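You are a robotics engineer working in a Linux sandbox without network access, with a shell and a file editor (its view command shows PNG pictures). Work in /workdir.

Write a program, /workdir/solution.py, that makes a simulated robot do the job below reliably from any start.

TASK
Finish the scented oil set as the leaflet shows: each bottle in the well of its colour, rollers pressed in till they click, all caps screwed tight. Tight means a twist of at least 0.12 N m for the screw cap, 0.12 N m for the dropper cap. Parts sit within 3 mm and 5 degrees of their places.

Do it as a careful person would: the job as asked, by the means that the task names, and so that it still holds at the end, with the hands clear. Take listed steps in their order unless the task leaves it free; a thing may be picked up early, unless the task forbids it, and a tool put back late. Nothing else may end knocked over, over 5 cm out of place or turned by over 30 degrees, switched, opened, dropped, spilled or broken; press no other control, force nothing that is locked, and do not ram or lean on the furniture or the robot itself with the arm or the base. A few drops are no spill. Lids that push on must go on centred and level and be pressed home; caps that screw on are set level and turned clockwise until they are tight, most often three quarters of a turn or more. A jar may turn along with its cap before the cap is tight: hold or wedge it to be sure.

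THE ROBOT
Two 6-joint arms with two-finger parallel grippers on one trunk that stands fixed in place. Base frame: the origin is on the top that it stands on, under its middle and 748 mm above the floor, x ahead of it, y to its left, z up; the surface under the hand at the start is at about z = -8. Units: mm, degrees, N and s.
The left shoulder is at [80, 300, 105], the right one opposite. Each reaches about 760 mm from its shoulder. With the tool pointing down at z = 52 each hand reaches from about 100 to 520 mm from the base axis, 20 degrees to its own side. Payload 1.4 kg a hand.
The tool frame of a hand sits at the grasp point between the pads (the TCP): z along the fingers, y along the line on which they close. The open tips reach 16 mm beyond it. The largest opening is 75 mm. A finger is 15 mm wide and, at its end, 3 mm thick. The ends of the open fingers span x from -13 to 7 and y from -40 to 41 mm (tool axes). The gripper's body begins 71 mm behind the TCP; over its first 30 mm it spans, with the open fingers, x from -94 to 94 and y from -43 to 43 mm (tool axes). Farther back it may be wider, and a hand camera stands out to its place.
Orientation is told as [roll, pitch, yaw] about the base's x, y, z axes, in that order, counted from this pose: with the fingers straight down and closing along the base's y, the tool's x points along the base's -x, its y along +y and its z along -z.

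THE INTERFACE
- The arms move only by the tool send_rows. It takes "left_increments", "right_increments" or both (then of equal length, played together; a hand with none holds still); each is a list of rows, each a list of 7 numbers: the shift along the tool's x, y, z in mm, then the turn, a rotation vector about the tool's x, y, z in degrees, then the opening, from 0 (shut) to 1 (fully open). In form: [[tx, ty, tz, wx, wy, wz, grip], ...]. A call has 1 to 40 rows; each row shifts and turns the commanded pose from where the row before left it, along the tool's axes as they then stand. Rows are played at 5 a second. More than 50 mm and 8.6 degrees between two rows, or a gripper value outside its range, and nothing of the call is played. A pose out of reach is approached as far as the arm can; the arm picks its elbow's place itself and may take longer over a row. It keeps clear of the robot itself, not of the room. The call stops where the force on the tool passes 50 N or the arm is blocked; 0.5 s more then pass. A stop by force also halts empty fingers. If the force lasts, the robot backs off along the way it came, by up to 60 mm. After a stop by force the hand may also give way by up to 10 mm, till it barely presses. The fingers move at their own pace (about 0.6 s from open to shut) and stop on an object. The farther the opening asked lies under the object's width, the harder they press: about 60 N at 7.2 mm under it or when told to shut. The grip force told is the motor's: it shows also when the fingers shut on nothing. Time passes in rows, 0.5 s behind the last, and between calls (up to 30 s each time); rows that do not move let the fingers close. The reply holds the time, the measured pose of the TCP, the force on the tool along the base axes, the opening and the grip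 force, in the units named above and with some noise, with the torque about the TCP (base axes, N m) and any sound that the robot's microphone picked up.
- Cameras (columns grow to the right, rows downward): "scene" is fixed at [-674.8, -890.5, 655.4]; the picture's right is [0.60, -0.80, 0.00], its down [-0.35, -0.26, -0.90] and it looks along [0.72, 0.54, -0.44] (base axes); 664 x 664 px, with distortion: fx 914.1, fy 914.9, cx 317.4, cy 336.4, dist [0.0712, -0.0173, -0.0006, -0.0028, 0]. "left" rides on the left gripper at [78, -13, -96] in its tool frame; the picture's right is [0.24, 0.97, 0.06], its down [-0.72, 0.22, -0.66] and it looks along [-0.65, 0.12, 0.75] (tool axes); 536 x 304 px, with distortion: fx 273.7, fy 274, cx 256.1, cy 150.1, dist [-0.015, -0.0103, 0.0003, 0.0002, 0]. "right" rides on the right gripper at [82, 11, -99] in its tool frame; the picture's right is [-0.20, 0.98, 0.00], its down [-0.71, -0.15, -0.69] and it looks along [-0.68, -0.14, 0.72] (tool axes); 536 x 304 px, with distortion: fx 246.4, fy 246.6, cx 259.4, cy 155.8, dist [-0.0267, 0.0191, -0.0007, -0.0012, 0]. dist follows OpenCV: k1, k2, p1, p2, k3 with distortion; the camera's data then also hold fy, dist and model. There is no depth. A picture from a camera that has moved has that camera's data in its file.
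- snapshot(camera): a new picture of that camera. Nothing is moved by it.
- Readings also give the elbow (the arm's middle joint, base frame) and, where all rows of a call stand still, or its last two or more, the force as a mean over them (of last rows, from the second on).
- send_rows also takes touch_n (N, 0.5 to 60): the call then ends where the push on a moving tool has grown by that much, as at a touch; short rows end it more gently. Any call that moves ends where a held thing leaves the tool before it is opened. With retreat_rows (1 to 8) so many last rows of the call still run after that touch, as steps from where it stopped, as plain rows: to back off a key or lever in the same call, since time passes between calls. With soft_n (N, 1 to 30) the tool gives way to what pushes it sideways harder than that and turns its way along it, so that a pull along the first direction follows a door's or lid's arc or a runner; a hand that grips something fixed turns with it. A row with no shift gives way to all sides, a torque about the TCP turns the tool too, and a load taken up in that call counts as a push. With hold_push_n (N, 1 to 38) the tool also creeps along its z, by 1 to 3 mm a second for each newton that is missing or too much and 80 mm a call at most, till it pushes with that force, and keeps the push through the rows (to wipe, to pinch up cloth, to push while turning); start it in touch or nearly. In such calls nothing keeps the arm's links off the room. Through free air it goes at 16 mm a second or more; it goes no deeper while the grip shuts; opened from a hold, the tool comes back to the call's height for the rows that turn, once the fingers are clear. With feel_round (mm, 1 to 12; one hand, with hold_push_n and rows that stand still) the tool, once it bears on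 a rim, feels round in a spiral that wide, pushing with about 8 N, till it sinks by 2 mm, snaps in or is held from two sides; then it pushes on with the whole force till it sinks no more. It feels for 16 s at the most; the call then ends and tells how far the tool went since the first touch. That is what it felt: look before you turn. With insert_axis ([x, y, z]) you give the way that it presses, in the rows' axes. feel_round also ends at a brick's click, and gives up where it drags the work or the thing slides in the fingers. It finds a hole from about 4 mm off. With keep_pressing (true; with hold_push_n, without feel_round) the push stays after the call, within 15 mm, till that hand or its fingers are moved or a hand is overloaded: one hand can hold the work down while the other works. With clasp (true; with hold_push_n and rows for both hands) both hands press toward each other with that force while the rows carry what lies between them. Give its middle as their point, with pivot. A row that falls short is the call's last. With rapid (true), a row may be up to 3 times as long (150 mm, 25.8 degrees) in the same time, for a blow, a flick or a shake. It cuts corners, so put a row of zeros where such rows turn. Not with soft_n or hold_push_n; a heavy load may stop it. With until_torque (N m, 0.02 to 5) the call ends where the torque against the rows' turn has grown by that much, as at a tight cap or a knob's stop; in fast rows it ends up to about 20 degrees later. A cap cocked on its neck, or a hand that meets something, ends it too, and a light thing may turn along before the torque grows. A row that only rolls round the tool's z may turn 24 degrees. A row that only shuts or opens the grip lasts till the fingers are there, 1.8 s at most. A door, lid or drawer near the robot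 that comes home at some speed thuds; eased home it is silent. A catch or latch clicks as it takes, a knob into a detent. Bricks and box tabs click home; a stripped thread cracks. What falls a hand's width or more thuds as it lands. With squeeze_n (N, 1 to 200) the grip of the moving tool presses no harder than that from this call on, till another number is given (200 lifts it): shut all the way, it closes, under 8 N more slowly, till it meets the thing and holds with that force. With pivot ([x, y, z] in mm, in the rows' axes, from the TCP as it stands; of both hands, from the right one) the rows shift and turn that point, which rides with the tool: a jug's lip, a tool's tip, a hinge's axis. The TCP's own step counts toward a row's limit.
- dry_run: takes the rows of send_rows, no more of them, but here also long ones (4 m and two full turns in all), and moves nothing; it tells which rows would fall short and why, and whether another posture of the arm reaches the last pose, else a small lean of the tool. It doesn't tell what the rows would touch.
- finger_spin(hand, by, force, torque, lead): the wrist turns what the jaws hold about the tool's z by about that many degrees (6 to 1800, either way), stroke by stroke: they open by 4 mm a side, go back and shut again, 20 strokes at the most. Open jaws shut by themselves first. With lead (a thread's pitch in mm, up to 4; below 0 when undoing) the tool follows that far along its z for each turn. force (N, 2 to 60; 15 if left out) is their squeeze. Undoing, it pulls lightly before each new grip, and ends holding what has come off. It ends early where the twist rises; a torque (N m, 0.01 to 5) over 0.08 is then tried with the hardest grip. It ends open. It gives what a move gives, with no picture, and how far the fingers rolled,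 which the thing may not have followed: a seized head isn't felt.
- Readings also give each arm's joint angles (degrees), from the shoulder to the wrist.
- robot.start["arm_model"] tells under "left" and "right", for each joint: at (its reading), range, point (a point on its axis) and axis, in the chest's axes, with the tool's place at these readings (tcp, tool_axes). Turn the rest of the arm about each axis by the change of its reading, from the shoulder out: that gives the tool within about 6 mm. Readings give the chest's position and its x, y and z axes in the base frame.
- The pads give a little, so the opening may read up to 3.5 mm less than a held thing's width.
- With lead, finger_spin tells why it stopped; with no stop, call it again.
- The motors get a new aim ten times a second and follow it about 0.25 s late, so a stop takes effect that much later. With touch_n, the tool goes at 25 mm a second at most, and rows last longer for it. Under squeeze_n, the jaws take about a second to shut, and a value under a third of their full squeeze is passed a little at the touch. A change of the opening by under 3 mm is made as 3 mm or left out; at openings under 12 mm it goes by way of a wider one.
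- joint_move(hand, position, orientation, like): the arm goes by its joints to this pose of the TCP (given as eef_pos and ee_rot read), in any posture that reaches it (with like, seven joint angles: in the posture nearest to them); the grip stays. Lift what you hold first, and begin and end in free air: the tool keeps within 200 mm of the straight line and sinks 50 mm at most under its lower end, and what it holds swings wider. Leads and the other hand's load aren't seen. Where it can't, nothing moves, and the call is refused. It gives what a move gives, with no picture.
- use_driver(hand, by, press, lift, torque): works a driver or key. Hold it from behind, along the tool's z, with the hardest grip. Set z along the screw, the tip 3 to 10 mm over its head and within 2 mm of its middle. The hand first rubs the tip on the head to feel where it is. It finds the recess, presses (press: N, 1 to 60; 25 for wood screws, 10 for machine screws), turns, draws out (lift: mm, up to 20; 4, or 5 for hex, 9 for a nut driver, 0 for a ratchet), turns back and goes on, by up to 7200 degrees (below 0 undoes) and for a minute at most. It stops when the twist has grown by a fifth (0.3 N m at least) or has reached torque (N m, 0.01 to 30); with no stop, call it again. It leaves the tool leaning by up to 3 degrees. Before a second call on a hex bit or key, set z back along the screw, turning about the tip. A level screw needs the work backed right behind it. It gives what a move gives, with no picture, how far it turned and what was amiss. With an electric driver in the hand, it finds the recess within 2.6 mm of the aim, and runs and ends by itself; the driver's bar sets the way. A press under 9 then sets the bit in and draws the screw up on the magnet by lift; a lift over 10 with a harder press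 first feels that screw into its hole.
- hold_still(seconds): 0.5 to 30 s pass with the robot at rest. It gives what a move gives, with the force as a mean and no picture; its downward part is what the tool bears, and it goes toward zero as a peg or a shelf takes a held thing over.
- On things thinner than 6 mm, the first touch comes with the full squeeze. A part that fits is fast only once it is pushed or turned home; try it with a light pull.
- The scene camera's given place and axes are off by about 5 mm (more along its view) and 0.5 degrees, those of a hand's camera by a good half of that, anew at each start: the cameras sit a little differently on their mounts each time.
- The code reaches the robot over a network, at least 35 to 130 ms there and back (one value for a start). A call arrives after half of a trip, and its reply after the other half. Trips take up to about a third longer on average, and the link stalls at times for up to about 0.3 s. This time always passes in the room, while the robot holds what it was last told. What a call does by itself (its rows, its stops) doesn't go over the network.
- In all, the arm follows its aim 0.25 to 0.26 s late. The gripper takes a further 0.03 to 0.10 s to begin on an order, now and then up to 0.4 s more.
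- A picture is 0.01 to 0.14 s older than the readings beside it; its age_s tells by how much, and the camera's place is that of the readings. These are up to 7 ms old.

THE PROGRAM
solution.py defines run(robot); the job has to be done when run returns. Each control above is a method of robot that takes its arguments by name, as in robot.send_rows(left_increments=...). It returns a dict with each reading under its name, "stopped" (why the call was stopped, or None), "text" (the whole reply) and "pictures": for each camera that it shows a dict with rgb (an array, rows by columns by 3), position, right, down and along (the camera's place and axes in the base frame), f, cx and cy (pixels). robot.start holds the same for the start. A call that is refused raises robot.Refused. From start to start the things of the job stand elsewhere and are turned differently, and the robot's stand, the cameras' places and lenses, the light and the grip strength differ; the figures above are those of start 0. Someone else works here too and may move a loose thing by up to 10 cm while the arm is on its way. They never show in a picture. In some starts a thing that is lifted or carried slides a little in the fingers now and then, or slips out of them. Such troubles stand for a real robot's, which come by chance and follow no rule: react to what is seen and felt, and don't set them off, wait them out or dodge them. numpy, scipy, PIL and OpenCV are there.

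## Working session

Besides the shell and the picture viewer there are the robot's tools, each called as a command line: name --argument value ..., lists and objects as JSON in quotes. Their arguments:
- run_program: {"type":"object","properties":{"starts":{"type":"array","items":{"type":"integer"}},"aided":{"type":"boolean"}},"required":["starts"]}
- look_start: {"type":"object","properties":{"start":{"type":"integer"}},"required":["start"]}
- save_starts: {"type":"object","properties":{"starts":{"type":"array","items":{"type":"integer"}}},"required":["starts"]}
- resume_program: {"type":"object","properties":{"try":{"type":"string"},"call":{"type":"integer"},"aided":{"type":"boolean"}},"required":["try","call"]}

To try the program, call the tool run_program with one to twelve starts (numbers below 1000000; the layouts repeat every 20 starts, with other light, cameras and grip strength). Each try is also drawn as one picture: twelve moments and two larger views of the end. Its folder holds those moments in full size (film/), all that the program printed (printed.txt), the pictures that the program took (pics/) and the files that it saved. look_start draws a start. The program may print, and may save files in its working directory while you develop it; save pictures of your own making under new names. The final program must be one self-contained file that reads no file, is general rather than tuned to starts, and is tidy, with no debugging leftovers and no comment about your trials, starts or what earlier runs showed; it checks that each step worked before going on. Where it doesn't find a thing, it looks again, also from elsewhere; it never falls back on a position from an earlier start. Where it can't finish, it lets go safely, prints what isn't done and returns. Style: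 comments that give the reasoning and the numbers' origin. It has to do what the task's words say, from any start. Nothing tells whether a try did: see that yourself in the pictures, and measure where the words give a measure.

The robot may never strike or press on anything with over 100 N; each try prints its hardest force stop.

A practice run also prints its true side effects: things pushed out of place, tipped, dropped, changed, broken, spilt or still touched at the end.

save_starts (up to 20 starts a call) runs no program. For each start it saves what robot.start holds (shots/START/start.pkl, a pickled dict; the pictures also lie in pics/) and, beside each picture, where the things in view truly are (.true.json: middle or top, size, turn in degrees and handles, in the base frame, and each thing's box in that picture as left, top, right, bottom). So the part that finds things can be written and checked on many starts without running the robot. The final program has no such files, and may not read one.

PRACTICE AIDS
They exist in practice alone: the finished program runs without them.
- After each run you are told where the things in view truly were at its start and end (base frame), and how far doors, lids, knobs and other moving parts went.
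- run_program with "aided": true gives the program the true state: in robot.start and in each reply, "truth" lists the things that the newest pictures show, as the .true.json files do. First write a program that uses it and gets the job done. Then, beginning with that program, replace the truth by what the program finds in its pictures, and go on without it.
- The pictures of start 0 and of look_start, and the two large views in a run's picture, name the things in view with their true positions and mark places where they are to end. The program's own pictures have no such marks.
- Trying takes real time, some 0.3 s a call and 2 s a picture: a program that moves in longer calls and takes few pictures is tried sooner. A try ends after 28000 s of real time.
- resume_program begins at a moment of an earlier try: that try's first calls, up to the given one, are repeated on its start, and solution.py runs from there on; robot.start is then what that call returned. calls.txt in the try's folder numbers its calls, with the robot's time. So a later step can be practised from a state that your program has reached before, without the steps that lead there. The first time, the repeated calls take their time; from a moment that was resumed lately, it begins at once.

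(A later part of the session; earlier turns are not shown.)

View /workdir/tmp/sheet0.png

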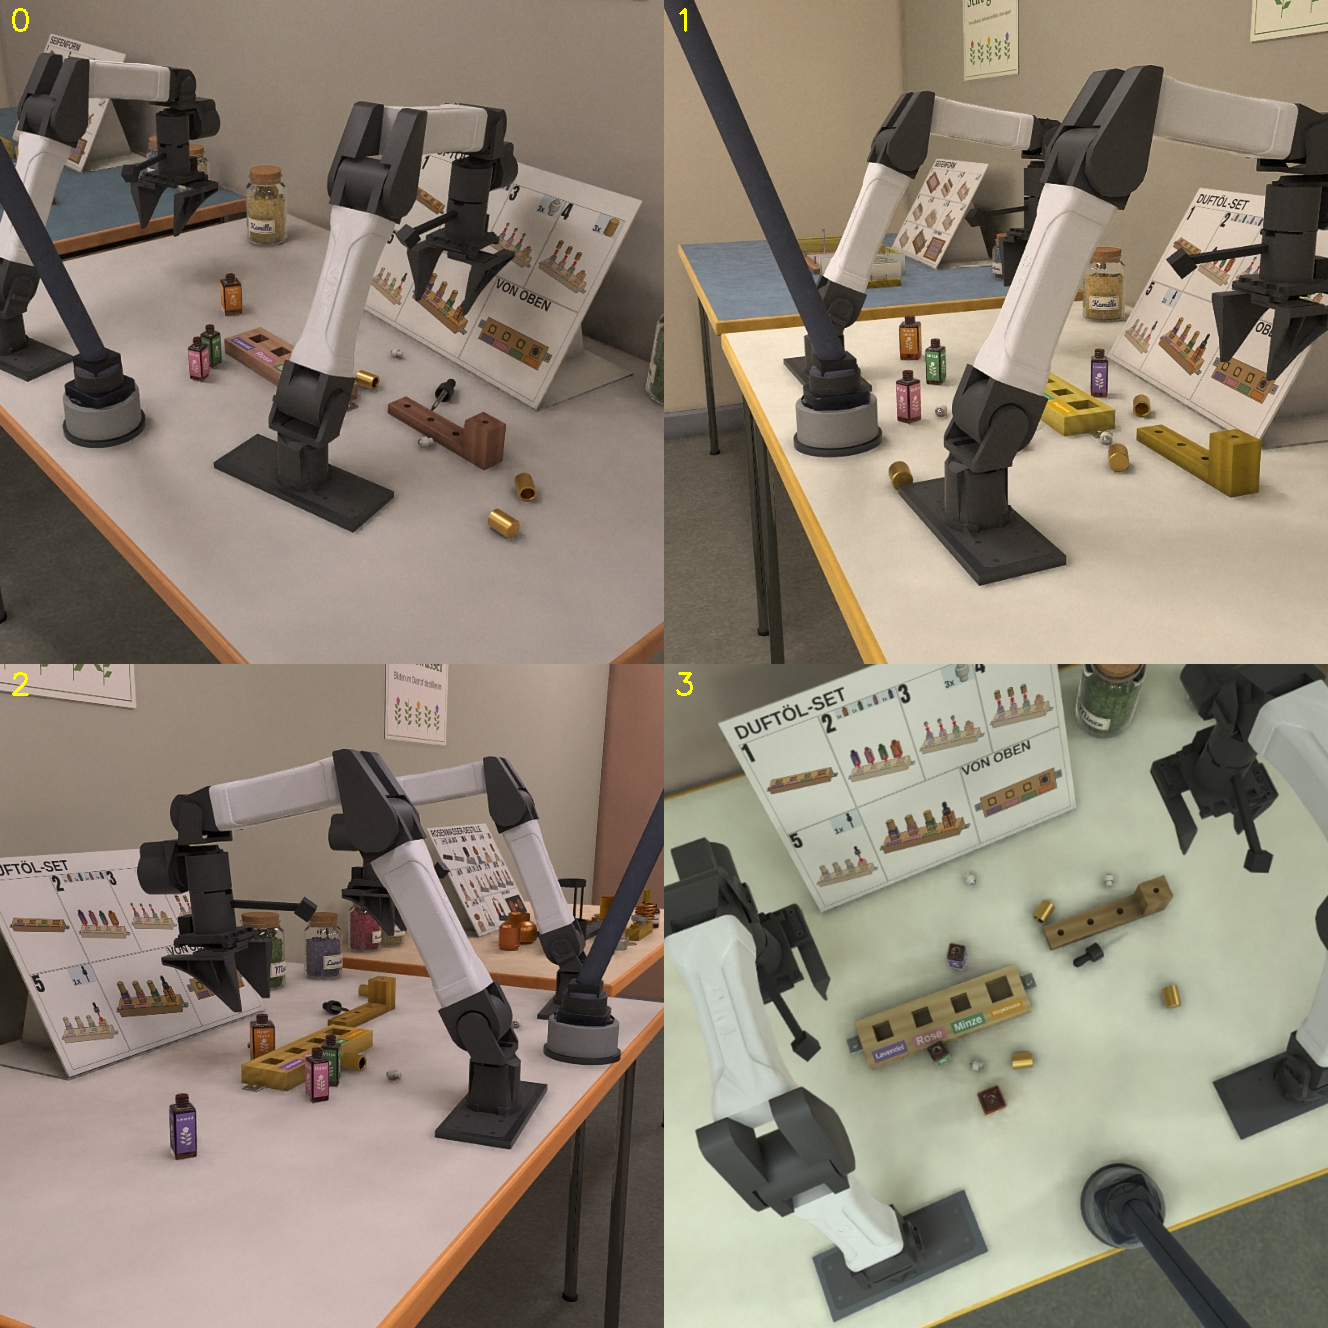

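View /workdir/tmp/sheet2.png

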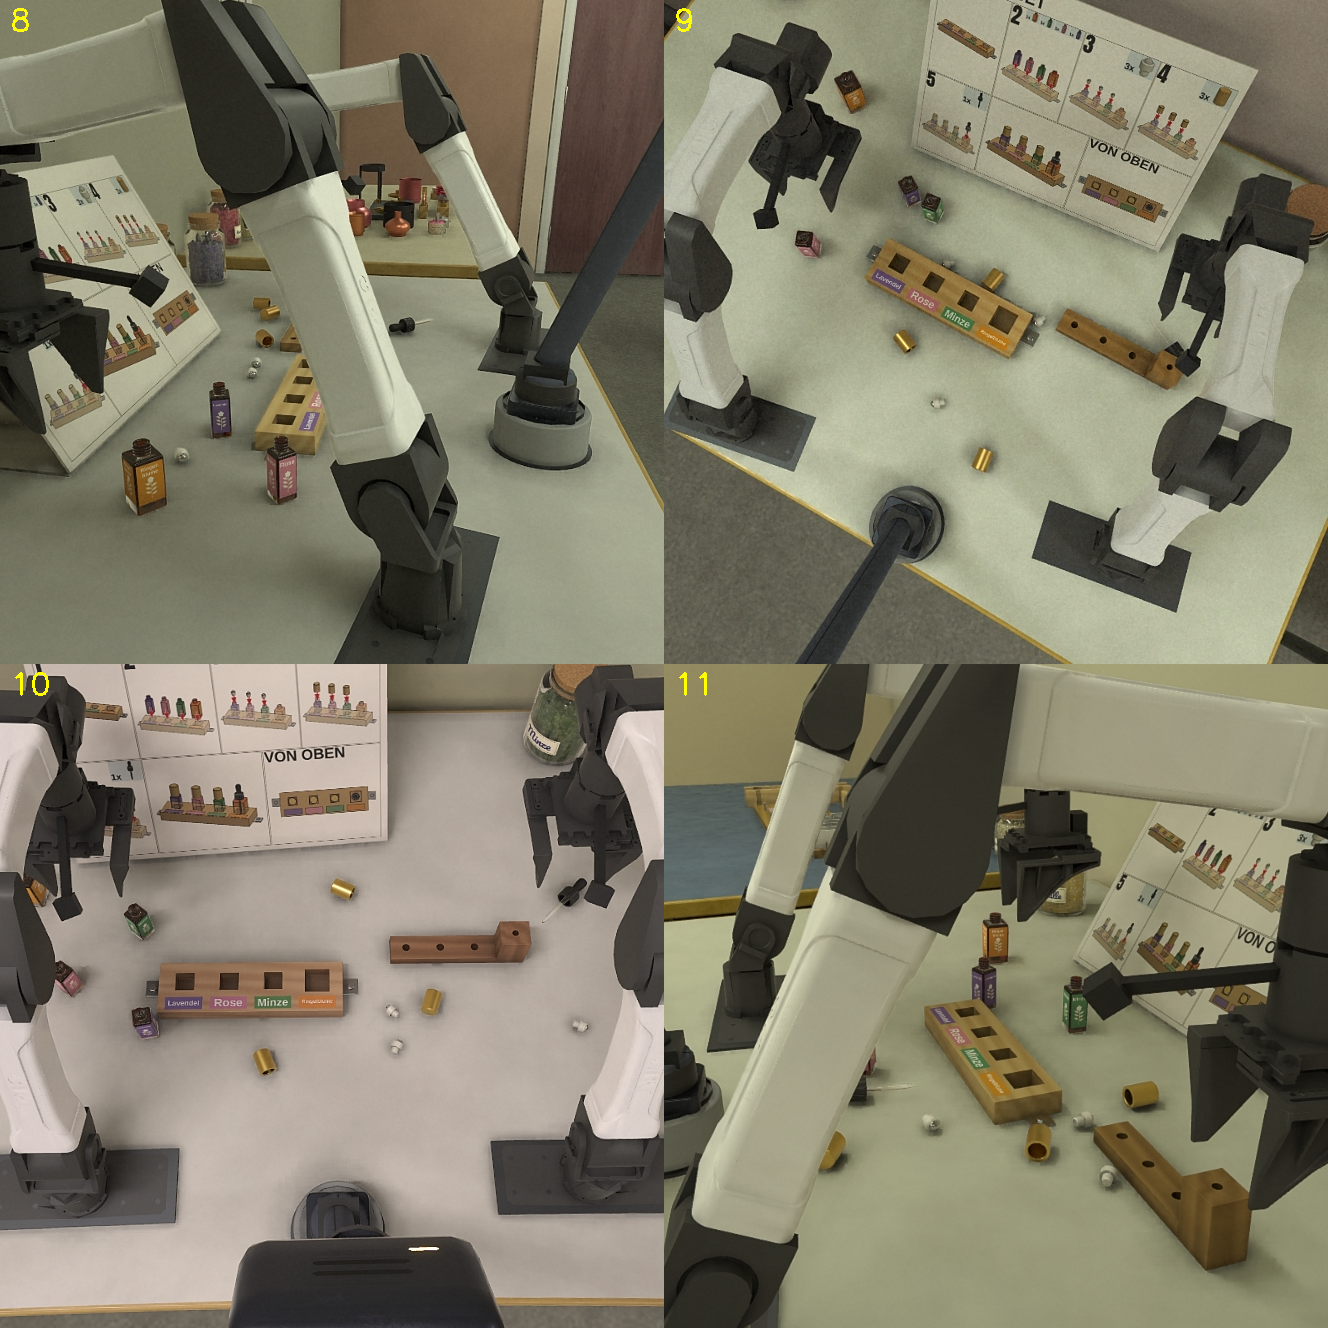

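View /workdir/tmp/sheet3.png

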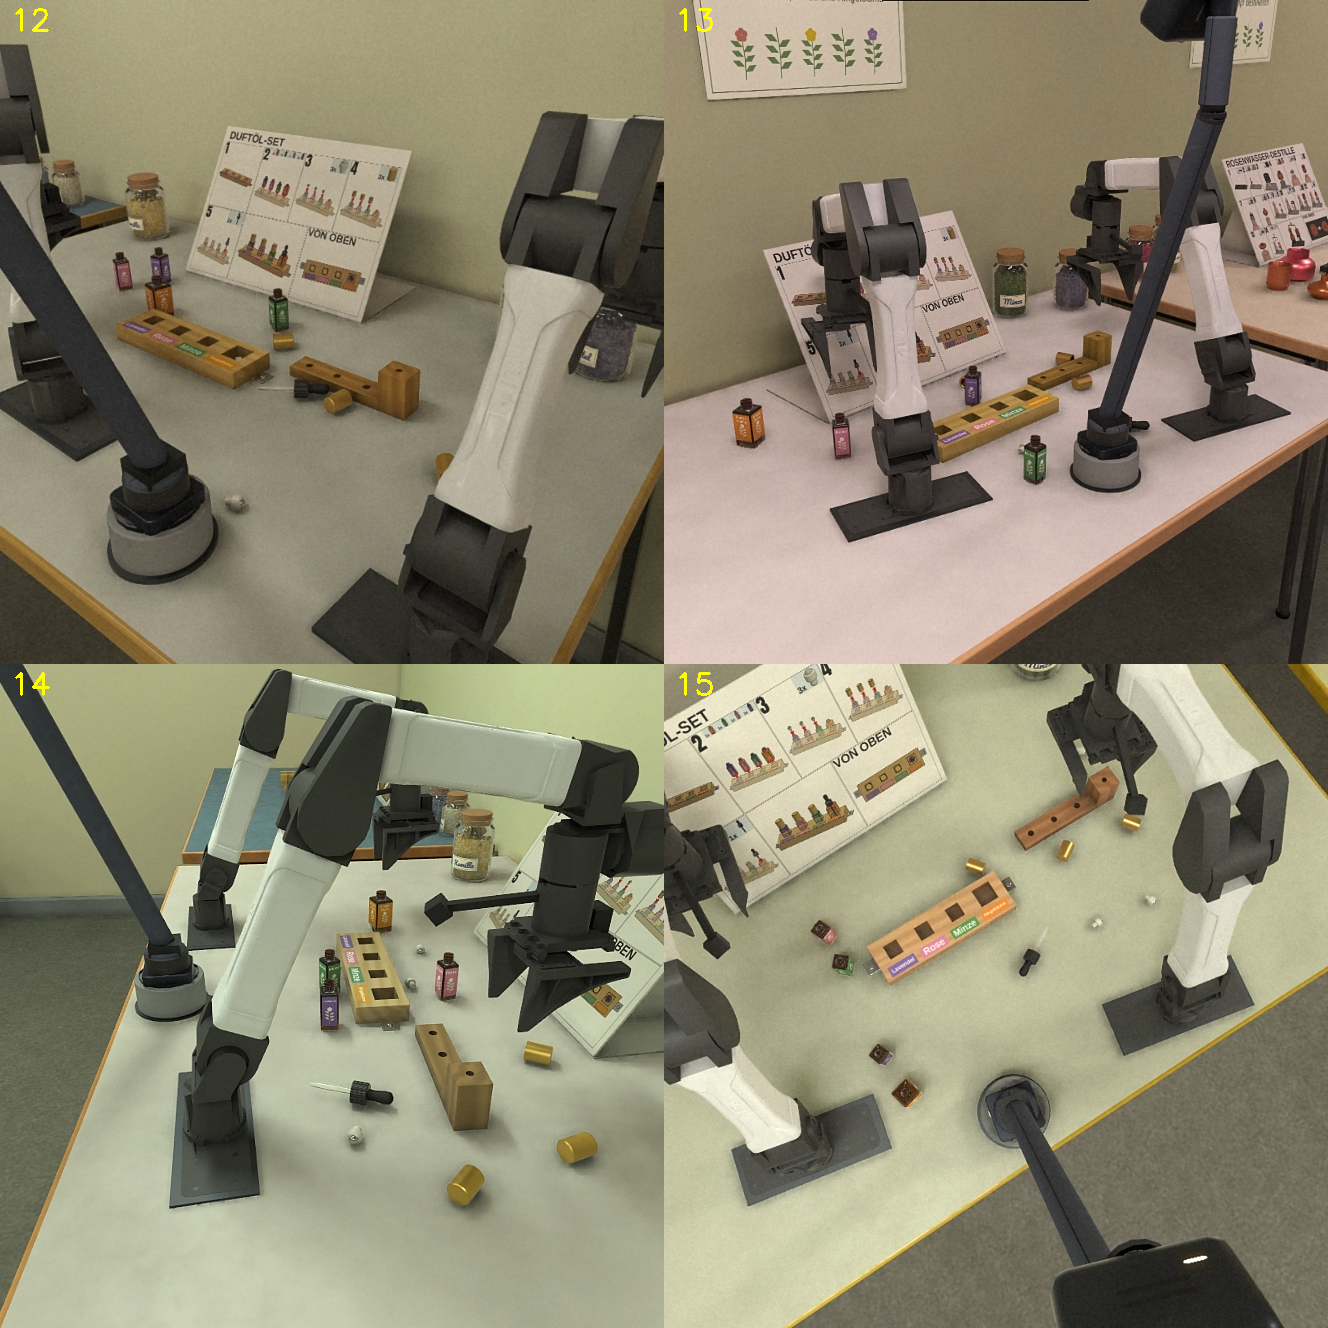

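```bash
cd /workdir; mkdir -p src dev; cat > tmp/am.py <<'E'
import pickle, numpy as np
from scipy.spatial.transform import Rotation as Rot
np.set_printoptions(precision=2,suppress=True,linewidth=200)
for s in (0,1,5,9):
    d=pickle.load(open(f'shots/{s}/start.pkl','rb'))
    for h in ('left','right'):
        m=d['arm_model'][h]
        P=np.array(m['point']);A=np.array(m['axis']);tcp=np.array(m['tcp']);R=np.array(m['tool_axes']).T
        tgt=np.array([0,0,0,90,90,90,0.])
        for j in range(7):
            if j==2: continue
            r=Rot.from_rotvec(A[j]/np.linalg.norm(A[j])*np.radians(tgt[j]-m['at'][j])).as_matrix()
            P[j+1:]=(P[j+1:]-P[j])@r.T+P[j];A[j+1:]=A[j+1:]@r.T;tcp=r@(tcp-P[j])+P[j];R=r@R
        print(s,h,P[[0,1,3,4,5,6]].ravel(),tcp,d['chest position'])
        if s==0: print(A,R)
for s in range(20):
    d=pickle.load(open(f'shots/{s}/start.pkl','rb'))
    o=[]
    for h in ('left','right'):
        R=Rot.from_euler('xyz',d[h+'_ee_rot'],degrees=True).as_matrix()@np.diag([-1,1,-1.])
        p=d['pictures'][h]
        o+= [R.T@(p['position']-d[h+'_eef_pos']), R.T@p['along']]
    print(s,*o)
E
python3 tmp/am.py
```

```text
0 left [ 60.   300.   -40.9   80.   299.99   0.    79.99 299.96 263.97 325.03 299.98 324.02 364.54 300.05 250.04 325.04 300.02 214.71] [280.99 299.97  83.75] [0.1, -0.0, 104.9]
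[[ 0.  0. -1.]
 [ 0.  1.  0.]
 [ 0.  0.  0.]
 [ 0.  1. -0.]
 [ 0.  1. -0.]
 [ 1. -0.  0.]
 [-0.  0.  1.]] [[-1.  0.  0.]
 [-0.  1. -0.]
 [-0. -0. -1.]]
0 right [  60.   -300.    -40.9    80.   -299.98   -0.     79.99 -300.02  263.99  324.97 -300.    324.    364.5  -300.04  249.99  325.02 -299.98  214.68] [ 280.96 -300.04   83.67] [0.1, -0.0, 104.9]
[[ 0.  0.  1.]
 [-0.  1.  0.]
 [ 0.  0.  0.]
 [-0.  1.  0.]
 [-0.  1. -0.]
 [-1. -0. -0.]
 [-0.  0. -1.]] [[-1.  0. -0.]
 [ 0.  1.  0.]
 [ 0. -0. -1.]]
1 left [ 60.   300.   -40.9   80.   299.99   0.    79.97 299.94 264.   325.02 299.96 324.06 364.48 300.03 250.   324.99 300.03 214.76] [281.   299.98  83.68] [0.0, -0.1, 104.9]
1 right [  60.   -300.    -40.9    80.   -299.99    0.     79.94 -299.98  263.99  325.   -300.    324.03  364.47 -300.06  250.05  325.01 -299.98  214.71] [ 280.97 -300.01   83.74] [0.0, -0.1, 104.9]
5 left [ 60.   300.   -40.9   80.   299.99   0.    79.96 299.94 264.08 324.99 299.96 324.05 364.43 300.03 250.08 324.93 300.01 214.74] [280.95 300.    83.75] [0.1, -0.2, 105.1]
5 right [  60.   -300.    -40.9    80.   -299.98   -0.     79.93 -300.    264.03  324.99 -299.94  324.01  364.45 -299.99  250.02  325.01 -300.03  214.8 ] [ 281.01 -299.98   83.72] [0.1, -0.2, 105.1]
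9 left [ 60.   300.   -40.9   80.   299.97   0.    80.04 299.95 264.06 324.97 299.95 324.03 364.52 299.99 250.07 325.04 299.98 214.73] [281.04 300.02  83.75] [-0.2, -0.0, 105.1]
9 right [  60.   -300.    -40.9    80.   -300.     -0.     79.94 -299.94  264.03  324.93 -299.94  324.    364.46 -300.02  250.04  324.95 -299.96  214.68] [ 280.92 -299.99   83.73] [-0.2, -0.0, 105.1]
0 [ 78.6  -14.3  -94.95] [-0.65  0.12  0.75] [ 81.27  11.23 -99.4 ] [-0.68 -0.13  0.72]
1 [ 78.48 -22.94 -96.56] [-0.65  0.11  0.76] [ 76.03  10.2  -96.18] [-0.67 -0.18  0.72]
2 [ 80.2  -11.86 -94.9 ] [-0.62  0.08  0.78] [ 82.56  15.3  -96.15] [-0.61 -0.1   0.79]
3 [ 80.49 -22.69 -93.76] [-0.57  0.16  0.8 ] [ 80.28  16.02 -94.1 ] [-0.65 -0.16  0.75]
4 [ 84.34 -18.17 -95.54] [-0.65  0.07  0.76] [ 73.1   20.64 -96.66] [-0.69 -0.17  0.7 ]
5 [ 83.25 -16.91 -93.36] [-0.65  0.07  0.76] [ 81.8   15.75 -97.87] [-0.67 -0.12  0.73]
6 [ 79.96 -18.94 -94.24] [-0.65  0.2   0.73] [ 84.27  23.23 -98.64] [-0.67 -0.21  0.72]
7 [ 88.08 -13.1  -96.9 ] [-0.66  0.11  0.74] [  79.79   18.9  -100.23] [-0.61 -0.09  0.79]
8 [ 77.04 -15.92 -93.45] [-0.67  0.11  0.74] [ 73.8   20.57 -95.  ] [-0.64 -0.13  0.76]
9 [ 84.61 -18.03 -97.19] [-0.63  0.15  0.76] [ 77.85  21.3  -95.61] [-0.64 -0.19  0.75]
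10 [ 88.39 -16.48 -98.17] [-0.66  0.1   0.74] [ 84.04  22.84 -98.25] [-0.71 -0.09  0.7 ]
11 [ 78.13 -17.31 -97.6 ] [-0.71  0.09  0.7 ] [ 79.14  21.42 -98.02] [-0.68 -0.08  0.73]
12 [ 81.32 -15.51 -94.76] [-0.67  0.2   0.72] [ 78.09  15.5  -95.43] [-0.6  -0.09  0.79]
13 [ 74.2 -19.1 -93.3] [-0.67  0.18  0.72] [ 85.19  11.86 -98.72] [-0.61 -0.18  0.77]
14 [ 86.1  -22.86 -97.09] [-0.58  0.18  0.8 ] [ 83.37  22.55 -97.68] [-0.62 -0.07  0.78]
15 [ 82.03 -12.25 -93.43] [-0.63  0.2   0.75] [ 83.97  14.1  -97.88] [-0.68 -0.19  0.71]
16 [ 81.98 -14.67 -95.71] [-0.68  0.12  0.72] [ 74.12  21.68 -97.48] [-0.61 -0.15  0.77]
17 [ 83.19 -15.24 -98.47] [-0.63  0.06  0.77] [ 85.6   13.94 -97.82] [-0.66 -0.1   0.74]
18 [ 86.29 -12.39 -98.32] [-0.69  0.17  0.7 ] [ 79.5   21.93 -95.74] [-0.58 -0.11  0.81]
19 [ 80.1  -18.66 -94.55] [-0.69  0.14  0.71] [ 79.34  18.21 -96.67] [-0.64 -0.13  0.75]
```

```bash
cd /workdir; cat > dev/kin.py <<'E'
import numpy as np
from scipy.spatial.transform import Rotation as Rot
FLIP=np.diag([-1.,1,-1])
SIDE={'left':1,'right':-1}
def rx(a):
    c,s=np.cos(np.radians(a)),np.sin(np.radians(a));return np.array([[1,0,0],[0,c,-s],[0,s,c]])
def ry(a):
    c,s=np.cos(np.radians(a)),np.sin(np.radians(a));return np.array([[c,0,s],[0,1,0],[-s,0,c]])
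def rz(a):
    c,s=np.cos(np.radians(a)),np.sin(np.radians(a));return np.array([[c,-s,0],[s,c,0],[0,0,1]])
def pose(R=np.eye(3),p=(0,0,0)):
    T=np.eye(4);T[:3,:3]=R;T[:3,3]=p;return T
def canon(h,j):
    q=np.array([j[0],j[1],j[3],j[4],j[5],j[6]],float)
    if h=='left': q[0]=-q[0];q[4]=180-q[4];q[5]=-q[5]
    return q
def fk(h,q):
    return pose(rz(q[0]),(60,300*SIDE[h],105))@pose(ry(q[1]),(20,0,0))@pose(ry(q[2]-90),(0,0,264))@pose(ry(q[3]-90),(245,0,60))@pose(rx(90-q[4])@rz(-q[5]),(0,0,-74))@pose(FLIP,(-44,0,-166.3))
def ik(h,T):
    M=T[:3,:3]@FLIP;W=T[:3,3]-M@[-44,0,-166.3]-[60,300*SIDE[h],105]
    q1=np.degrees(np.arctan2(W[1],W[0]));N=rz(-q1)@M
    b=np.arcsin(np.clip(N[1,2],-1,1));ph=np.arctan2(N[0,2],N[2,2]);q6=np.arctan2(-N[1,0],N[1,1])
    r=np.hypot(W[0],W[1])-20+74*np.sin(ph);z=W[2]+74*np.cos(ph)
    L1,L2=264,np.hypot(245,60);c=(r*r+z*z-L1*L1-L2*L2)/(2*L1*L2)
    if abs(c)>1: return None
    e=np.arccos(c);q2=np.arctan2(r,z)-np.arctan2(L2*np.sin(e),L1+L2*c);q3=e+np.arctan2(60,245)
    return np.array([q1,*np.degrees([q2,q3,ph-q2-q3+np.pi,b+np.pi/2,q6])])
def margin(h,q):
    lo=np.array([-148,-88,2,-88,2,-118]);hi=np.array([148,118,175,88,178,118])
    return -999 if q is None else np.minimum(q-lo,hi-q).min()
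def read_pose(r,h):
    return pose(Rot.from_euler('xyz',r[h+'_ee_rot'],degrees=True).as_matrix()@FLIP,r[h+'_eef_pos'])
def cam_pose(p):
    R=np.array([p['right'],p['down'],p['along']]).T;u,_,vt=np.linalg.svd(R);return pose(u@vt,p['position'])
def row(A,B,g):
    D=np.linalg.inv(A)@B
    return [*map(float,D[:3,3]),*map(float,Rot.from_matrix(D[:3,:3]).as_rotvec(degrees=True)),float(g)]
def jrows(h,q0,q1,g,mm=40,deg=7.5):
    n=1
    while True:
        Ts=[fk(h,q0+(q1-q0)*k/n) for k in range(n+1)]
        rows=[row(a,b,g) for a,b in zip(Ts,Ts[1:])]
        a=np.array(rows)
        if np.linalg.norm(a[:,:3],axis=1).max()<mm and np.linalg.norm(a[:,3:6],axis=1).max()<deg: return rows
        n+=1
E
cat dev/kin.py > solution.py; cat >> solution.py <<'E'
import os,time,pickle,sys
def run(robot):
    np.set_printoptions(precision=2,suppress=True,linewidth=200)
    print(os.getcwd(),os.listdir('.'),os.path.exists('/workdir/dev/kin.py'),os.cpu_count(),sys.version,[m for m in dir(robot) if m[0]!='_'])
    h='right'
    def show(tag,r,t0):
        print(tag,'t',r['t'],r[h+'_eef_pos'],r[h+'_ee_rot'],'q',r[h+'_joint angles'],'F',r[h+'_force'],r[h+'_moment'],'w',r[h+'_grip_width'],r[h+'_grasp_force'],r['stopped'],list(r.get('pictures',{})),'real %.2f'%(time.time()-t0))
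    def go(tag,rows,**k):
        t0=time.time();r=robot.send_rows(right_increments=rows,**k);show(tag,r,t0);return r
    show('start',robot.start,time.time())
    for i in range(3): r=go('zero',[[0,0,0,0,0,0,1]]*2)
    print(r['text']);print(r.keys())
    for i in range(4): go('up5',[[0,0,-5,0,0,0,1]])
    for i in range(8): go('down2',[[0,0,2,0,0,0,1]])
    for i in range(6): go('y2',[[0,2,0,0,0,0,1]])
    for i in range(8): go('y-2',[[0,-2,0,0,0,0,1]])
    for i in range(6): go('x2',[[2,0,0,0,0,0,1]])
    for i in range(8): go('x-2',[[-2,0,0,0,0,0,1]])
    go('back',[[20,0,0,0,0,0,1]]*4)
    for i in range(2): go('zero',[[0,0,0,0,0,0,1]]*2)
    t0=time.time();r=robot.snapshot(camera='right');print(r['text'],r.keys(),time.time()-t0)
    print(r.get('truth'))
    for g in (0.6,0.3,0.2,0):
        go('grip',[[0,0,0,0,0,0,g]])
        r=robot.snapshot(camera='right')
    t0=time.time();r=robot.hold_still(seconds=0.5);show('hold',r,t0)
    t0=time.time();r=robot.snapshot(camera='scene');print(time.time()-t0)
    print(robot.dry_run(right_increments=[[0,0,-100,0,0,0,1],[0,0,-100,0,0,0,1]]))
    t0=time.time();r=robot.joint_move(hand='right',position=[250,-200,150],orientation=[0,0,30]);show('jm',r,t0);print(r['text'])
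    for i in range(2): go('zero',[[0,0,0,0,0,0,1]]*2)
    t0=time.time();a=np.random.rand(1000,1000);a@a;print('matmul',time.time()-t0)
    pickle.dump(1,open('test.pkl','wb'))
E
```

```text
(no output)
```

run_program --starts '[10]' --aided true

```text
start 10: the program ran to its end; ended at 46 s after 61 calls; force stops 0; side effects: none; picture: runs/003_start10/film.png
truly, at the start (base frame, mm): lavender oil bottle middle [255.0, 235.0, 27.0], turned 10.0 degrees; rose oil bottle middle [319.0, 339.0, 27.0], turned 52.0 degrees; mint oil bottle middle [399.0, 252.0, 27.0], turned 139.0 degrees; marigold oil bottle middle [455.0, 400.0, 28.0], turned -13.0 degrees; roller insert middle [247.0, -318.0, 1.0], turned 64.0 degrees; screw cap middle [282.0, -129.0, 5.0], turned -19.0 degrees; roller insert middle [273.0, -78.0, 1.0], turned -137.0 degrees; screw cap middle [206.0, 87.0, 5.0], turned -159.0 degrees; roller insert middle [224.0, -81.0, 1.0], turned 156.0 degrees; screw cap middle [453.0, -19.0, 5.0], turned -117.0 degrees; dropper cap middle [427.0, -319.0, 6.0], turned -45.0 degrees; leaflet middle [618.0, 139.0, 131.0], turned -86.0 degrees; lavender jar middle [618.0, -433.0, 57.0], turned -55.0 degrees; mint jar middle [703.0, -341.0, 68.0], turned -145.0 degrees; camomile jar middle [672.0, 576.0, 68.0], turned -111.0 degrees
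truly, at the end (base frame, mm): lavender oil bottle middle [255.0, 235.0, 27.0], turned 10.0 degrees; rose oil bottle middle [319.0, 339.0, 27.0], turned 52.0 degrees; mint oil bottle middle [399.0, 252.0, 27.0], turned 139.0 degrees; marigold oil bottle middle [455.0, 400.0, 28.0], turned -13.0 degrees; roller insert middle [247.0, -318.0, 1.0], turned 64.0 degrees; screw cap middle [282.0, -129.0, 5.0], turned -19.0 degrees; roller insert middle [273.0, -78.0, 1.0], turned -137.0 degrees; screw cap middle [206.0, 87.0, 5.0], turned -159.0 degrees; roller insert middle [224.0, -81.0, 1.0], turned 156.0 degrees; screw cap middle [453.0, -19.0, 5.0], turned -117.0 degrees; dropper cap middle [427.0, -319.0, 6.0], turned -45.0 degrees; leaflet middle [618.0, 139.0, 131.0], turned -86.0 degrees; camomile jar middle [672.0, 576.0, 68.0], turned -111.0 degrees; lavender jar middle [618.0, -433.0, 57.0], turned -55.0 degrees
0, 28.0], 'yaw': -19.0, 'tilt': 90, 'foot_top_z': [-6.0, 16.0]}, {'name': 'roller insert', 'centre': [273.0, -78.0, 1.0], 'size': [14.0, 14.0, 20.0], 'yaw': -137.0, 'tilt': 90, 'foot_top_z': [-6.0, 9.0]}, {'name': 'screw cap', 'centre': [206.0, 87.0, 5.0], 'size': [22.0, 22.0, 28.0], 'yaw': -159.0, 'tilt': 90, 'foot_top_z': [-6.0, 16.0]}, {'name': 'roller insert', 'centre': [224.0, -81.0, 1.0], 'size': [14.0, 14.0, 20.0], 'yaw': 156.0, 'tilt': 90, 'foot_top_z': [-6.0, 9.0]}, {'name': 'screw cap', 'centre': [453.0, -19.0, 5.0], 'size': [22.0, 22.0, 28.0], 'yaw': -117.0, 'tilt': 90, 'foot_top_z': [-6.0, 16.0]}, {'name': 'dropper cap', 'centre': [427.0, -319.0, 6.0], 'size': [24.0, 24.0, 91.0], 'yaw': -45.0, 'tilt': 90, 'foot_top_z': [-6.0, 18.0]}, {'name': 'leaflet', 'centre': [618.0, 139.0, 131.0], 'size': [434.0, 199.0, 274.0], 'yaw': -86.0, 'tilt': 0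, 'foot_top_z': [-6.0, 268.0]}, {'name': 'lavender jar', 'centre': [618.0, -433.0, 57.0], 'size': [85.0, 85.0, 126.0], 'yaw': -55.0, 'tilt': 0, 'foot_top_z': [-6.0, 120.0]}, {'name': 'mint jar', 'centre': [703.0, -341.0, 68.0], 'size': [92.0, 92.0, 148.0], 'yaw': -145.0, 'tilt': 0, 'foot_top_z': [-6.0, 143.0]}, {'name': 'camomile jar', 'centre': [672.0, 576.0, 68.0], 'size': [92.0, 92.0, 148.0], 'yaw': -111.0, 'tilt': 0, 'foot_top_z': [-6.0, 143.0]}], 'pictures': {}}
jm t 43.5 [254.3, -197.2, 148.9] [0.2, -0.5, 29.5] q [28.0, -2.1, 0.0, 101.2, 80.4, 89.8, -1.5] F [2.3, 0.8, 1.8] [0.01, -0.04, 0.0] w 0.0 43.0 None [] real 0.58
t: 43.5
left_eef_pos: [395.8, 295.7, 120.8]
left_ee_rot: [-0.4, 0.6, 0.2]
left_force: [-0.3, -0.1, 0.9]
left_moment: [-0.01, 0.01, 0.01]
left_grip_width: 75.0
left_grasp_force: 0.0
left_joint angles: [0.5, 24.8, 0.0, 75.4, 80.4, 89.6, 0.6]
left_elbow: [191.1, 298.9, 344.9]
right_eef_pos: [254.3, -197.2, 148.9]
right_ee_rot: [0.2, -0.5, 29.5]
right_force: [2.3, 0.8, 1.8]
right_moment: [0.01, -0.04, 0.0]
right_grip_width: 0.0
right_grasp_force: 43.0
right_joint angles: [28.0, -2.1, 0.0, 101.2, 80.4, 89.8, -1.5]
right_elbow: [69.1, -294.9, 369.0]
chest position: [-0.1, 0.2, 105.0]
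chest axes: [[1.0, 0.0, 0.0], [0.0, 1.0, 0.0], [0.0, 0.0, 1.0]]
zero t 44.9 [252.5, -198.4, 149.3] [0.2, 0.0, 29.7] q [28.0, -2.1, 0.0, 101.2, 81.0, 89.8, -1.7] F [1.6, 0.9, 1.4] [0.02, 0.0, -0.04] w 74.8 0.1 None [] real 0.65
zero t 45.8 [252.5, -198.4, 149.3] [0.2, 0.0, 29.7] q [28.0, -2.1, 0.0, 101.2, 81.0, 89.8, -1.7] F [2.2, 0.6, 0.9] [0.0, -0.06, -0.02] w 74.8 0.1 None [] real 0.45
matmul 0.03577995300292969
```

```bash
cd /workdir; ls -R runs/003_start10 | head -50; cut -c1-260 runs/003_start10/printed.txt | grep -v "^left_\|^chest\|^right_" | head -75; head -5 runs/003_start10/calls.txt
```

```text
runs/003_start10:
calls.txt
film
film.png
pics
printed.txt
solution.py
test.pkl

runs/003_start10/film:
00_0s.png
01_5s.png
02_11s.png
03_16s.png
04_21s.png
05_27s.png
06_27s.png
07_32s.png
08_37s.png
09_42s.png
10_42s.png
11_46s.png

runs/003_start10/pics:
000_left.json
000_left.png
000_right.json
000_right.png
000_scene.json
000_scene.png
053_right.json
053_right.png
056_right.json
056_right.png
058_right.json
058_right.png
060_right.json
060_right.png
062_right.json
062_right.png
065_scene.json
065_scene.png
/workdir/runs/003_start10 ['.link', 'solution.py', 'printed.txt', 'pics'] True 2 3.13.15 (main, Aug  5 2026, 12:25:43) [GCC 15.3.0] ['Refused', 'start']
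start t 0.0 [396.6, -295.6, 124.2] [0.4, 1.1, -0.1] q [0.5, 25.5, 0.0, 73.6, 82.0, 89.6, 0.6] F [0.1, -0.9, 0.4] [0.02, 0.03, 0.02] w 75.0 0.0 None ['scene', 'right', 'left'] real 0.00
zero t 0.9 [396.6, -295.3, 124.2] [0.4, 1.1, -0.1] q [0.5, 25.5, 0.0, 73.6, 82.0, 89.6, 0.6] F [1.1, 0.4, 0.1] [0.01, 0.0, -0.04] w 75.0 0.0 None [] real 0.43
zero t 1.9 [396.6, -295.3, 124.2] [0.4, 1.1, -0.1] q [0.5, 25.5, 0.0, 73.6, 82.0, 89.6, 0.6] F [0.2, -0.7, 0.6] [0.02, -0.03, -0.03] w 75.0 0.0 None [] real 0.42
zero t 2.9 [396.6, -295.3, 124.2] [0.4, 1.1, -0.1] q [0.5, 25.5, 0.0, 73.6, 82.0, 89.6, 0.6] F [0.3, 0.3, -0.1] [-0.02, 0.01, 0.01] w 75.0 0.0 None [] real 0.40
t: 2.9
right joints allow a turn about the tool's z of: [120.0, -120.0]
dict_keys(['stopped', 'text', 't', 'left_eef_pos', 'left_ee_rot', 'left_force', 'left_mean force', 'left_moment', 'left_grip_width', 'left_grasp_force', 'left_joint angles', 'left_elbow', 'right_eef_pos', 'right_ee_rot', 'right_force', 'right_mean force', 'rig
up5 t 3.6 [394.7, -294.9, 126.7] [0.4, 1.5, 0.0] q [0.6, 25.5, 0.0, 73.1, 82.9, 89.6, 0.6] F [-2.0, -0.6, -1.9] [-0.03, -0.06, 0.03] w 75.0 0.2 None [] real 0.35
up5 t 4.4 [395.0, -295.9, 132.8] [0.4, 1.3, -0.1] q [0.5, 25.5, 0.0, 71.7, 84.0, 89.6, 0.6] F [-1.7, 0.2, -2.1] [0.01, -0.04, 0.0] w 75.0 0.2 None [] real 0.37
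up5 t 5.2 [395.3, -295.7, 137.3] [0.4, 1.1, -0.2] q [0.4, 25.6, 0.0, 70.5, 85.0, 89.6, 0.6] F [-2.3, 0.1, -0.2] [0.0, -0.02, 0.0] w 75.0 0.0 None [] real 0.40
up5 t 5.9 [396.2, -295.8, 145.5] [0.4, 0.7, -0.2] q [0.4, 25.7, 0.0, 68.4, 86.6, 89.6, 0.6] F [-4.1, 0.4, -1.9] [-0.04, -0.05, -0.03] w 75.0 0.1 None [] real 0.73
down2 t 6.7 [396.5, -295.3, 145.5] [0.4, 0.6, -0.1] q [0.5, 25.7, 0.0, 68.4, 86.5, 89.6, 0.6] F [-0.9, 0.0, -0.6] [-0.02, -0.02, 0.0] w 75.0 0.0 None [] real 0.37
down2 t 7.6 [396.2, -295.2, 143.4] [0.4, 0.7, -0.1] q [0.6, 25.6, 0.0, 69.0, 86.0, 89.6, 0.6] F [3.7, 0.4, 1.7] [0.0, 0.08, 0.01] w 75.0 0.0 None [] real 0.43
down2 t 8.3 [396.7, -295.6, 142.5] [0.4, 0.7, -0.1] q [0.5, 25.7, 0.0, 69.1, 85.9, 89.6, 0.6] F [-1.4, 0.4, 0.7] [-0.02, -0.02, -0.05] w 75.0 0.0 None [] real 0.39
down2 t 9.1 [397.6, -295.6, 140.6] [0.4, 0.5, -0.1] q [0.5, 25.7, 0.0, 69.6, 85.3, 89.6, 0.6] F [0.6, -0.3, 1.9] [-0.02, 0.04, -0.02] w 75.0 0.1 None [] real 0.38
down2 t 9.9 [396.7, -295.1, 136.8] [0.4, 0.8, -0.1] q [0.5, 25.6, 0.0, 70.5, 84.6, 89.6, 0.6] F [1.7, 0.8, 0.4] [0.0, 0.05, 0.01] w 75.0 0.1 None [] real 0.37
down2 t 10.6 [397.1, -295.6, 135.3] [0.4, 0.8, -0.1] q [0.5, 25.6, 0.0, 70.8, 84.3, 89.6, 0.6] F [0.6, 0.5, 0.9] [0.02, 0.02, -0.02] w 75.0 0.0 None [] real 0.40
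down2 t 11.4 [397.3, -295.3, 133.9] [0.4, 0.8, -0.1] q [0.5, 25.6, 0.0, 71.2, 84.0, 89.6, 0.6] F [1.3, 1.2, 1.6] [0.0, 0.07, -0.01] w 75.0 0.1 None [] real 0.75
down2 t 12.2 [397.4, -295.5, 132.2] [0.4, 0.8, -0.1] q [0.5, 25.6, 0.0, 71.6, 83.6, 89.6, 0.6] F [0.6, 0.1, 0.3] [0.01, 0.02, -0.02] w 75.0 0.0 None [] real 0.39
y2 t 12.9 [397.4, -294.2, 132.2] [0.4, 0.9, 0.0] q [0.7, 25.6, 0.0, 71.6, 83.6, 89.6, 0.7] F [0.4, 0.0, 1.3] [0.01, 0.03, 0.07] w 75.0 0.0 None [] real 0.39
y2 t 13.7 [396.4, -292.9, 131.1] [0.4, 1.0, 0.0] q [0.9, 25.6, 0.0, 71.9, 83.5, 89.6, 0.9] F [1.5, -0.1, 1.1] [-0.01, 0.03, 0.04] w 75.0 0.0 None [] real 0.40
y2 t 14.4 [396.4, -291.1, 130.5] [0.4, 1.0, 0.1] q [1.2, 25.6, 0.0, 72.0, 83.4, 89.6, 1.1] F [0.0, -0.8, 0.7] [-0.02, 0.03, 0.02] w 75.0 0.0 None [] real 0.39
y2 t 15.2 [396.7, -288.3, 130.6] [0.4, 1.0, 0.0] q [1.6, 25.6, 0.0, 72.0, 83.4, 89.6, 1.5] F [-0.1, -0.9, 1.4] [0.01, 0.08, 0.01] w 75.0 0.1 None [] real 0.39
y2 t 16.0 [396.3, -286.8, 130.3] [0.4, 1.1, 0.0] q [1.8, 25.6, 0.0, 72.0, 83.4, 89.6, 1.8] F [-0.8, -0.8, -0.2] [0.0, -0.02, 0.08] w 75.0 0.1 None [] real 0.37
y2 t 16.8 [396.1, -284.6, 130.6] [0.4, 1.1, 0.0] q [2.1, 25.6, 0.0, 72.0, 83.4, 89.6, 2.1] F [-0.8, -0.5, 1.0] [-0.01, -0.01, 0.03] w 75.0 0.0 None [] real 0.69
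y-2 t 17.5 [396.2, -285.0, 130.6] [0.4, 1.1, 0.0] q [2.1, 25.6, 0.0, 72.0, 83.4, 89.6, 2.1] F [0.1, -0.6, 0.7] [0.01, -0.01, -0.01] w 75.0 0.2 None [] real 0.36
y-2 t 18.3 [396.3, -286.2, 130.5] [0.4, 1.1, -0.2] q [1.9, 25.6, 0.0, 72.0, 83.4, 89.6, 2.1] F [0.9, 0.0, -0.3] [-0.01, -0.02, 0.0] w 75.0 0.1 None [] real 0.37
y-2 t 19.1 [396.3, -286.6, 130.5] [0.4, 1.1, -0.2] q [1.8, 25.6, 0.0, 72.0, 83.4, 89.6, 2.0] F [1.0, 0.5, 0.5] [-0.01, 0.01, -0.04] w 75.0 0.1 None [] real 0.37
y-2 t 19.8 [396.5, -289.2, 130.6] [0.4, 1.1, -0.3] q [1.4, 25.6, 0.0, 72.0, 83.4, 89.6, 1.7] F [0.6, 0.5, 0.7] [-0.02, 0.0, -0.03] w 75.0 0.0 None [] real 0.36
y-2 t 20.6 [396.6, -290.8, 130.6] [0.4, 1.1, -0.3] q [1.2, 25.6, 0.0, 72.0, 83.4, 89.6, 1.5] F [-0.6, 0.4, 0.0] [-0.01, -0.02, -0.01] w 75.0 0.1 None [] real 0.36
y-2 t 21.3 [396.7, -293.3, 130.5] [0.4, 1.0, -0.3] q [0.8, 25.6, 0.0, 72.0, 83.3, 89.6, 1.1] F [1.5, 0.3, 0.8] [-0.02, 0.05, -0.05] w 75.0 0.0 None [] real 0.35
y-2 t 22.1 [396.5, -295.3, 130.3] [0.4, 1.0, -0.2] q [0.5, 25.6, 0.0, 72.0, 83.4, 89.6, 0.8] F [-0.1, -0.3, 0.0] [0.0, -0.01, -0.04] w 75.0 0.0 None [] real 0.66
y-2 t 22.9 [396.8, -297.9, 130.5] [0.4, 1.1, -0.3] q [0.1, 25.6, 0.0, 72.0, 83.4, 89.6, 0.4] F [-1.1, 0.6, -0.7] [-0.01, -0.01, -0.04] w 75.0 0.0 None [] real 0.36
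x2 t 23.6 [396.4, -297.9, 129.7] [0.4, 1.1, -0.3] q [0.1, 25.6, 0.0, 72.3, 83.2, 89.6, 0.4] F [3.8, 0.0, 1.4] [-0.02, 0.03, 0.0] w 75.0 0.2 None [] real 0.36
x2 t 24.4 [393.8, -298.0, 126.2] [0.4, 1.8, -0.3] q [0.1, 25.6, 0.0, 73.2, 83.0, 89.6, 0.4] F [3.1, -0.4, 0.7] [-0.01, 0.06, -0.04] w 75.0 0.1 None [] real 0.35
x2 t 25.2 [391.6, -298.1, 125.4] [0.4, 1.8, -0.3] q [0.1, 25.0, 0.0, 74.3, 82.5, 89.6, 0.4] F [4.1, 0.7, 1.2] [0.02, 0.05, -0.01] w 75.0 0.1 None [] real 0.34
x2 t 25.9 [389.6, -298.1, 125.4] [0.4, 1.8, -0.3] q [0.1, 24.6, 0.0, 74.9, 82.3, 89.6, 0.4] F [5.8, -0.5, 1.1] [0.02, 0.06, -0.03] w 75.0 0.0 None [] real 0.34
x2 t 26.7 [387.4, -298.1, 125.8] [0.4, 1.8, -0.3] q [0.1, 24.0, 0.0, 75.6, 82.1, 89.6, 0.4] F [6.8, -0.1, 2.3] [-0.02, 0.06, 0.0] w 75.0 0.0 None [] real 0.36
x2 t 27.5 [385.2, -298.1, 124.9] [0.4, 1.8, -0.3] q [0.1, 23.4, 0.0, 76.6, 81.8, 89.6, 0.4] F [3.6, 0.9, 1.3] [0.0, 0.02, -0.01] w 75.0 0.1 None [] real 0.62
x-2 t 28.2 [385.0, -298.2, 124.8] [0.4, 1.9, -0.3] q [0.1, 23.5, 0.0, 76.5, 81.9, 89.6, 0.4] F [0.7, 0.1, -0.2] [-0.04, 0.01, -0.04] w 75.0 0.1 None [] real 0.34
x-2 t 29.0 [387.2, -298.0, 126.5] [0.4, 1.4, -0.3] q [0.1, 23.5, 0.0, 76.0, 81.9, 89.6, 0.4] F [-2.5, 1.0, -1.3] [-0.03, -0.05, -0.03] w 75.0 0.0 None [] real 0.34
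x-2 t 29.8 [389.8, -297.9, 128.9] [0.4, 0.8, -0.3] q [0.1, 23.6, 0.0, 75.3, 81.9, 89.6, 0.4] F [-2.5, 0.3, -2.3] [0.01, -0.01, -0.02] w 75.0 0.2 None [] real 0.34
x-2 t 30.5 [391.3, -298.1, 128.8] [0.4, 0.9, -0.3] q [0.1, 24.1, 0.0, 74.6, 82.2, 89.6, 0.4] F [-3.6, 0.7, -1.6] [0.0, -0.08, -0.01] w 75.0 0.0 None [] real 0.35
x-2 t 31.3 [393.3, -298.6, 129.0] [0.4, 0.8, -0.3] q [0.0, 24.5, 0.0, 74.0, 82.3, 89.6, 0.3] F [-3.3, 1.5, -1.5] [0.02, -0.01, -0.05] w 75.0 0.2 None [] real 0.33
x-2 t 32.0 [395.2, -298.6, 128.9] [0.4, 0.8, -0.3] q [0.0, 25.0, 0.0, 73.3, 82.6, 89.6, 0.3] F [-3.7, -0.4, -1.4] [-0.01, -0.01, -0.02] w 75.0 0.0 None [] real 0.34
x-2 t 32.8 [397.1, -298.6, 130.0] [0.4, 0.8, -0.3] q [0.0, 25.5, 0.0, 72.3, 83.0, 89.6, 0.3] F [-3.7, 0.2, -1.2] [0.01, -0.02, 0.0] w 75.0 0.1 None [] real 0.58
x-2 t 33.6 [398.6, -298.9, 129.8] [0.4, 0.7, -0.3] q [0.0, 25.8, 0.0, 71.9, 83.1, 89.6, 0.2] F [-2.7, 1.0, -1.2] [-0.03, -0.03, -0.03] w 75.0 0.0 None [] real 0.33
back t 34.9 [321.6, -298.3, 128.1] [0.4, 1.6, -0.2] q [0.0, 8.8, 0.0, 94.8, 78.1, 89.6, 0.3] F [3.8, 0.3, 2.6] [-0.02, 0.02, 0.0] w 75.0 0.1 None [] real 0.57
zero t 35.9 [321.5, -298.3, 128.1] [0.4, 1.7, -0.2] q [0.1, 8.8, 0.0, 94.8, 78.2, 89.6, 0.3] F [3.2, 0.0, 1.1] [-0.01, 0.04, -0.03] w 75.0 0.0 None [] real 0.39
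zero t 36.9 [321.5, -298.3, 128.1] [0.4, 1.7, -0.2] q [0.1, 8.8, 0.0, 94.8, 78.2, 89.6, 0.3] F [2.2, 0.6, 0.6] [0.01, 0.06, -0.02] w 75.0 0.1 None [] real 0.39
taken dict_keys(['stopped', 'text', 'taken', 'truth', 'pictures']) 0.4122133255004883
[{'name': 'lavender oil bottle', 'centre': [255.0, 235.0, 27.0], 'size': [23.0, 23.0, 64.0], 'yaw': 10.0, 'tilt': 0, 'foot_top_z': [-6.0, 59.0]}, {'name': 'rose oil bottle', 'centre': [319.0, 339.0, 27.0], 'size': [23.0, 23.0, 64.0], 'yaw': 52.0, 'tilt': 0, 'f
grip t 38.0 [321.4, -298.5, 128.1] [0.4, 1.7, -0.3] q [0.0, 8.8, 0.0, 94.8, 78.2, 89.6, 0.3] F [2.7, -0.7, 0.5] [-0.03, 0.02, 0.0] w 45.0 0.0 None [] real 0.61
grip t 39.1 [321.4, -298.2, 128.1] [0.4, 1.7, -0.2] q [0.1, 8.8, 0.0, 94.8, 78.2, 89.6, 0.3] F [2.2, -0.1, -0.2] [-0.04, 0.02, 0.02] w 22.9 0.1 None [] real 0.43
grip t 40.2 [321.4, -298.5, 128.1] [0.4, 1.7, -0.3] q [0.0, 8.8, 0.0, 94.8, 78.2, 89.6, 0.3] F [2.1, 0.7, 1.0] [0.01, 0.03, -0.01] w 15.0 0.1 None [] real 0.44
grip t 41.2 [321.4, -298.2, 128.1] [0.4, 1.7, -0.2] q [0.1, 8.8, 0.0, 94.8, 78.2, 89.6, 0.3] F [3.3, -0.2, 1.3] [0.0, 0.04, 0.02] w 0.0 43.2 None [] real 0.47
hold t 42.3 [321.4, -298.2, 128.1] [0.4, 1.7, -0.2] q [0.1, 8.8, 0.0, 94.8, 78.2, 89.6, 0.3] F [2.7, -0.5, 0.9] [-0.01, 0.02, 0.0] w 0.0 42.9 None [] real 0.45
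0.9387924671173096
{'stopped': None, 'text': 'right hand would fall short: row 1, 2 (row 1: joint 4 at its end (1 is at the shoulder); short by 58.0 mm and 0.0 degrees; no clear posture reaches the last pose from here)', 'right hand would fall short': 'row 1, 2 (row 1: joint 4 a
jm t 43.5 [254.3, -197.2, 148.9] [0.2, -0.5, 29.5] q [28.0, -2.1, 0.0, 101.2, 80.4, 89.8, -1.5] F [2.3, 0.8, 1.8] [0.01, -0.04, 0.0] w 0.0 43.0 None [] real 0.58
t: 43.5
zero t 44.9 [252.5, -198.4, 149.3] [0.2, 0.0, 29.7] q [28.0, -2.1, 0.0, 101.2, 81.0, 89.8, -1.7] F [1.6, 0.9, 1.4] [0.02, 0.0, -0.04] w 74.8 0.1 None [] real 0.65
zero t 45.8 [252.5, -198.4, 149.3] [0.2, 0.0, 29.7] q [28.0, -2.1, 0.0, 101.2, 81.0, 89.8, -1.7] F [2.2, 0.6, 0.9] [0.0, -0.06, -0.02] w 74.8 0.1 None [] real 0.45
matmul 0.03577995300292969
1 0.9 s send_rows
2 1.9 s send_rows
3 2.9 s send_rows
4 3.6 s send_rows
5 4.4 s send_rows
```

```bash
cd /workdir; cat > dev/mont.py <<'E'
import cv2,sys,numpy as np
def mont(files,out,cols=2,scale=1.0,labels=None):
    ims=[]
    for k,f in enumerate(files):
        im=cv2.imread(f) if isinstance(f,str) else f.copy()
        if scale!=1: im=cv2.resize(im,None,fx=scale,fy=scale,interpolation=cv2.INTER_CUBIC if scale>1 else cv2.INTER_AREA)
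        lab=labels[k] if labels else (f.split('/')[-1][:-4] if isinstance(f,str) else '')
        cv2.putText(im,str(lab),(3,14),0,0.45,(0,255,255),1)
        ims.append(im)
    H=max(i.shape[0] for i in ims);W=max(i.shape[1] for i in ims)
    rows=(len(ims)+cols-1)//cols
    o=np.zeros((rows*H,cols*W,3),np.uint8)
    for k,i in enumerate(ims): o[k//cols*H:k//cols*H+i.shape[0],k%cols*W:k%cols*W+i.shape[1]]=i
    cv2.imwrite(out,o)
if __name__=='__main__':
    mont(sys.argv[3:],'/workdir/tmp/m.png',int(sys.argv[1]),float(sys.argv[2]))
E
python3 dev/mont.py 2 1.3 runs/003_start10/pics/0{53,56,58,62}_right.png
```

```text
(no output)
```

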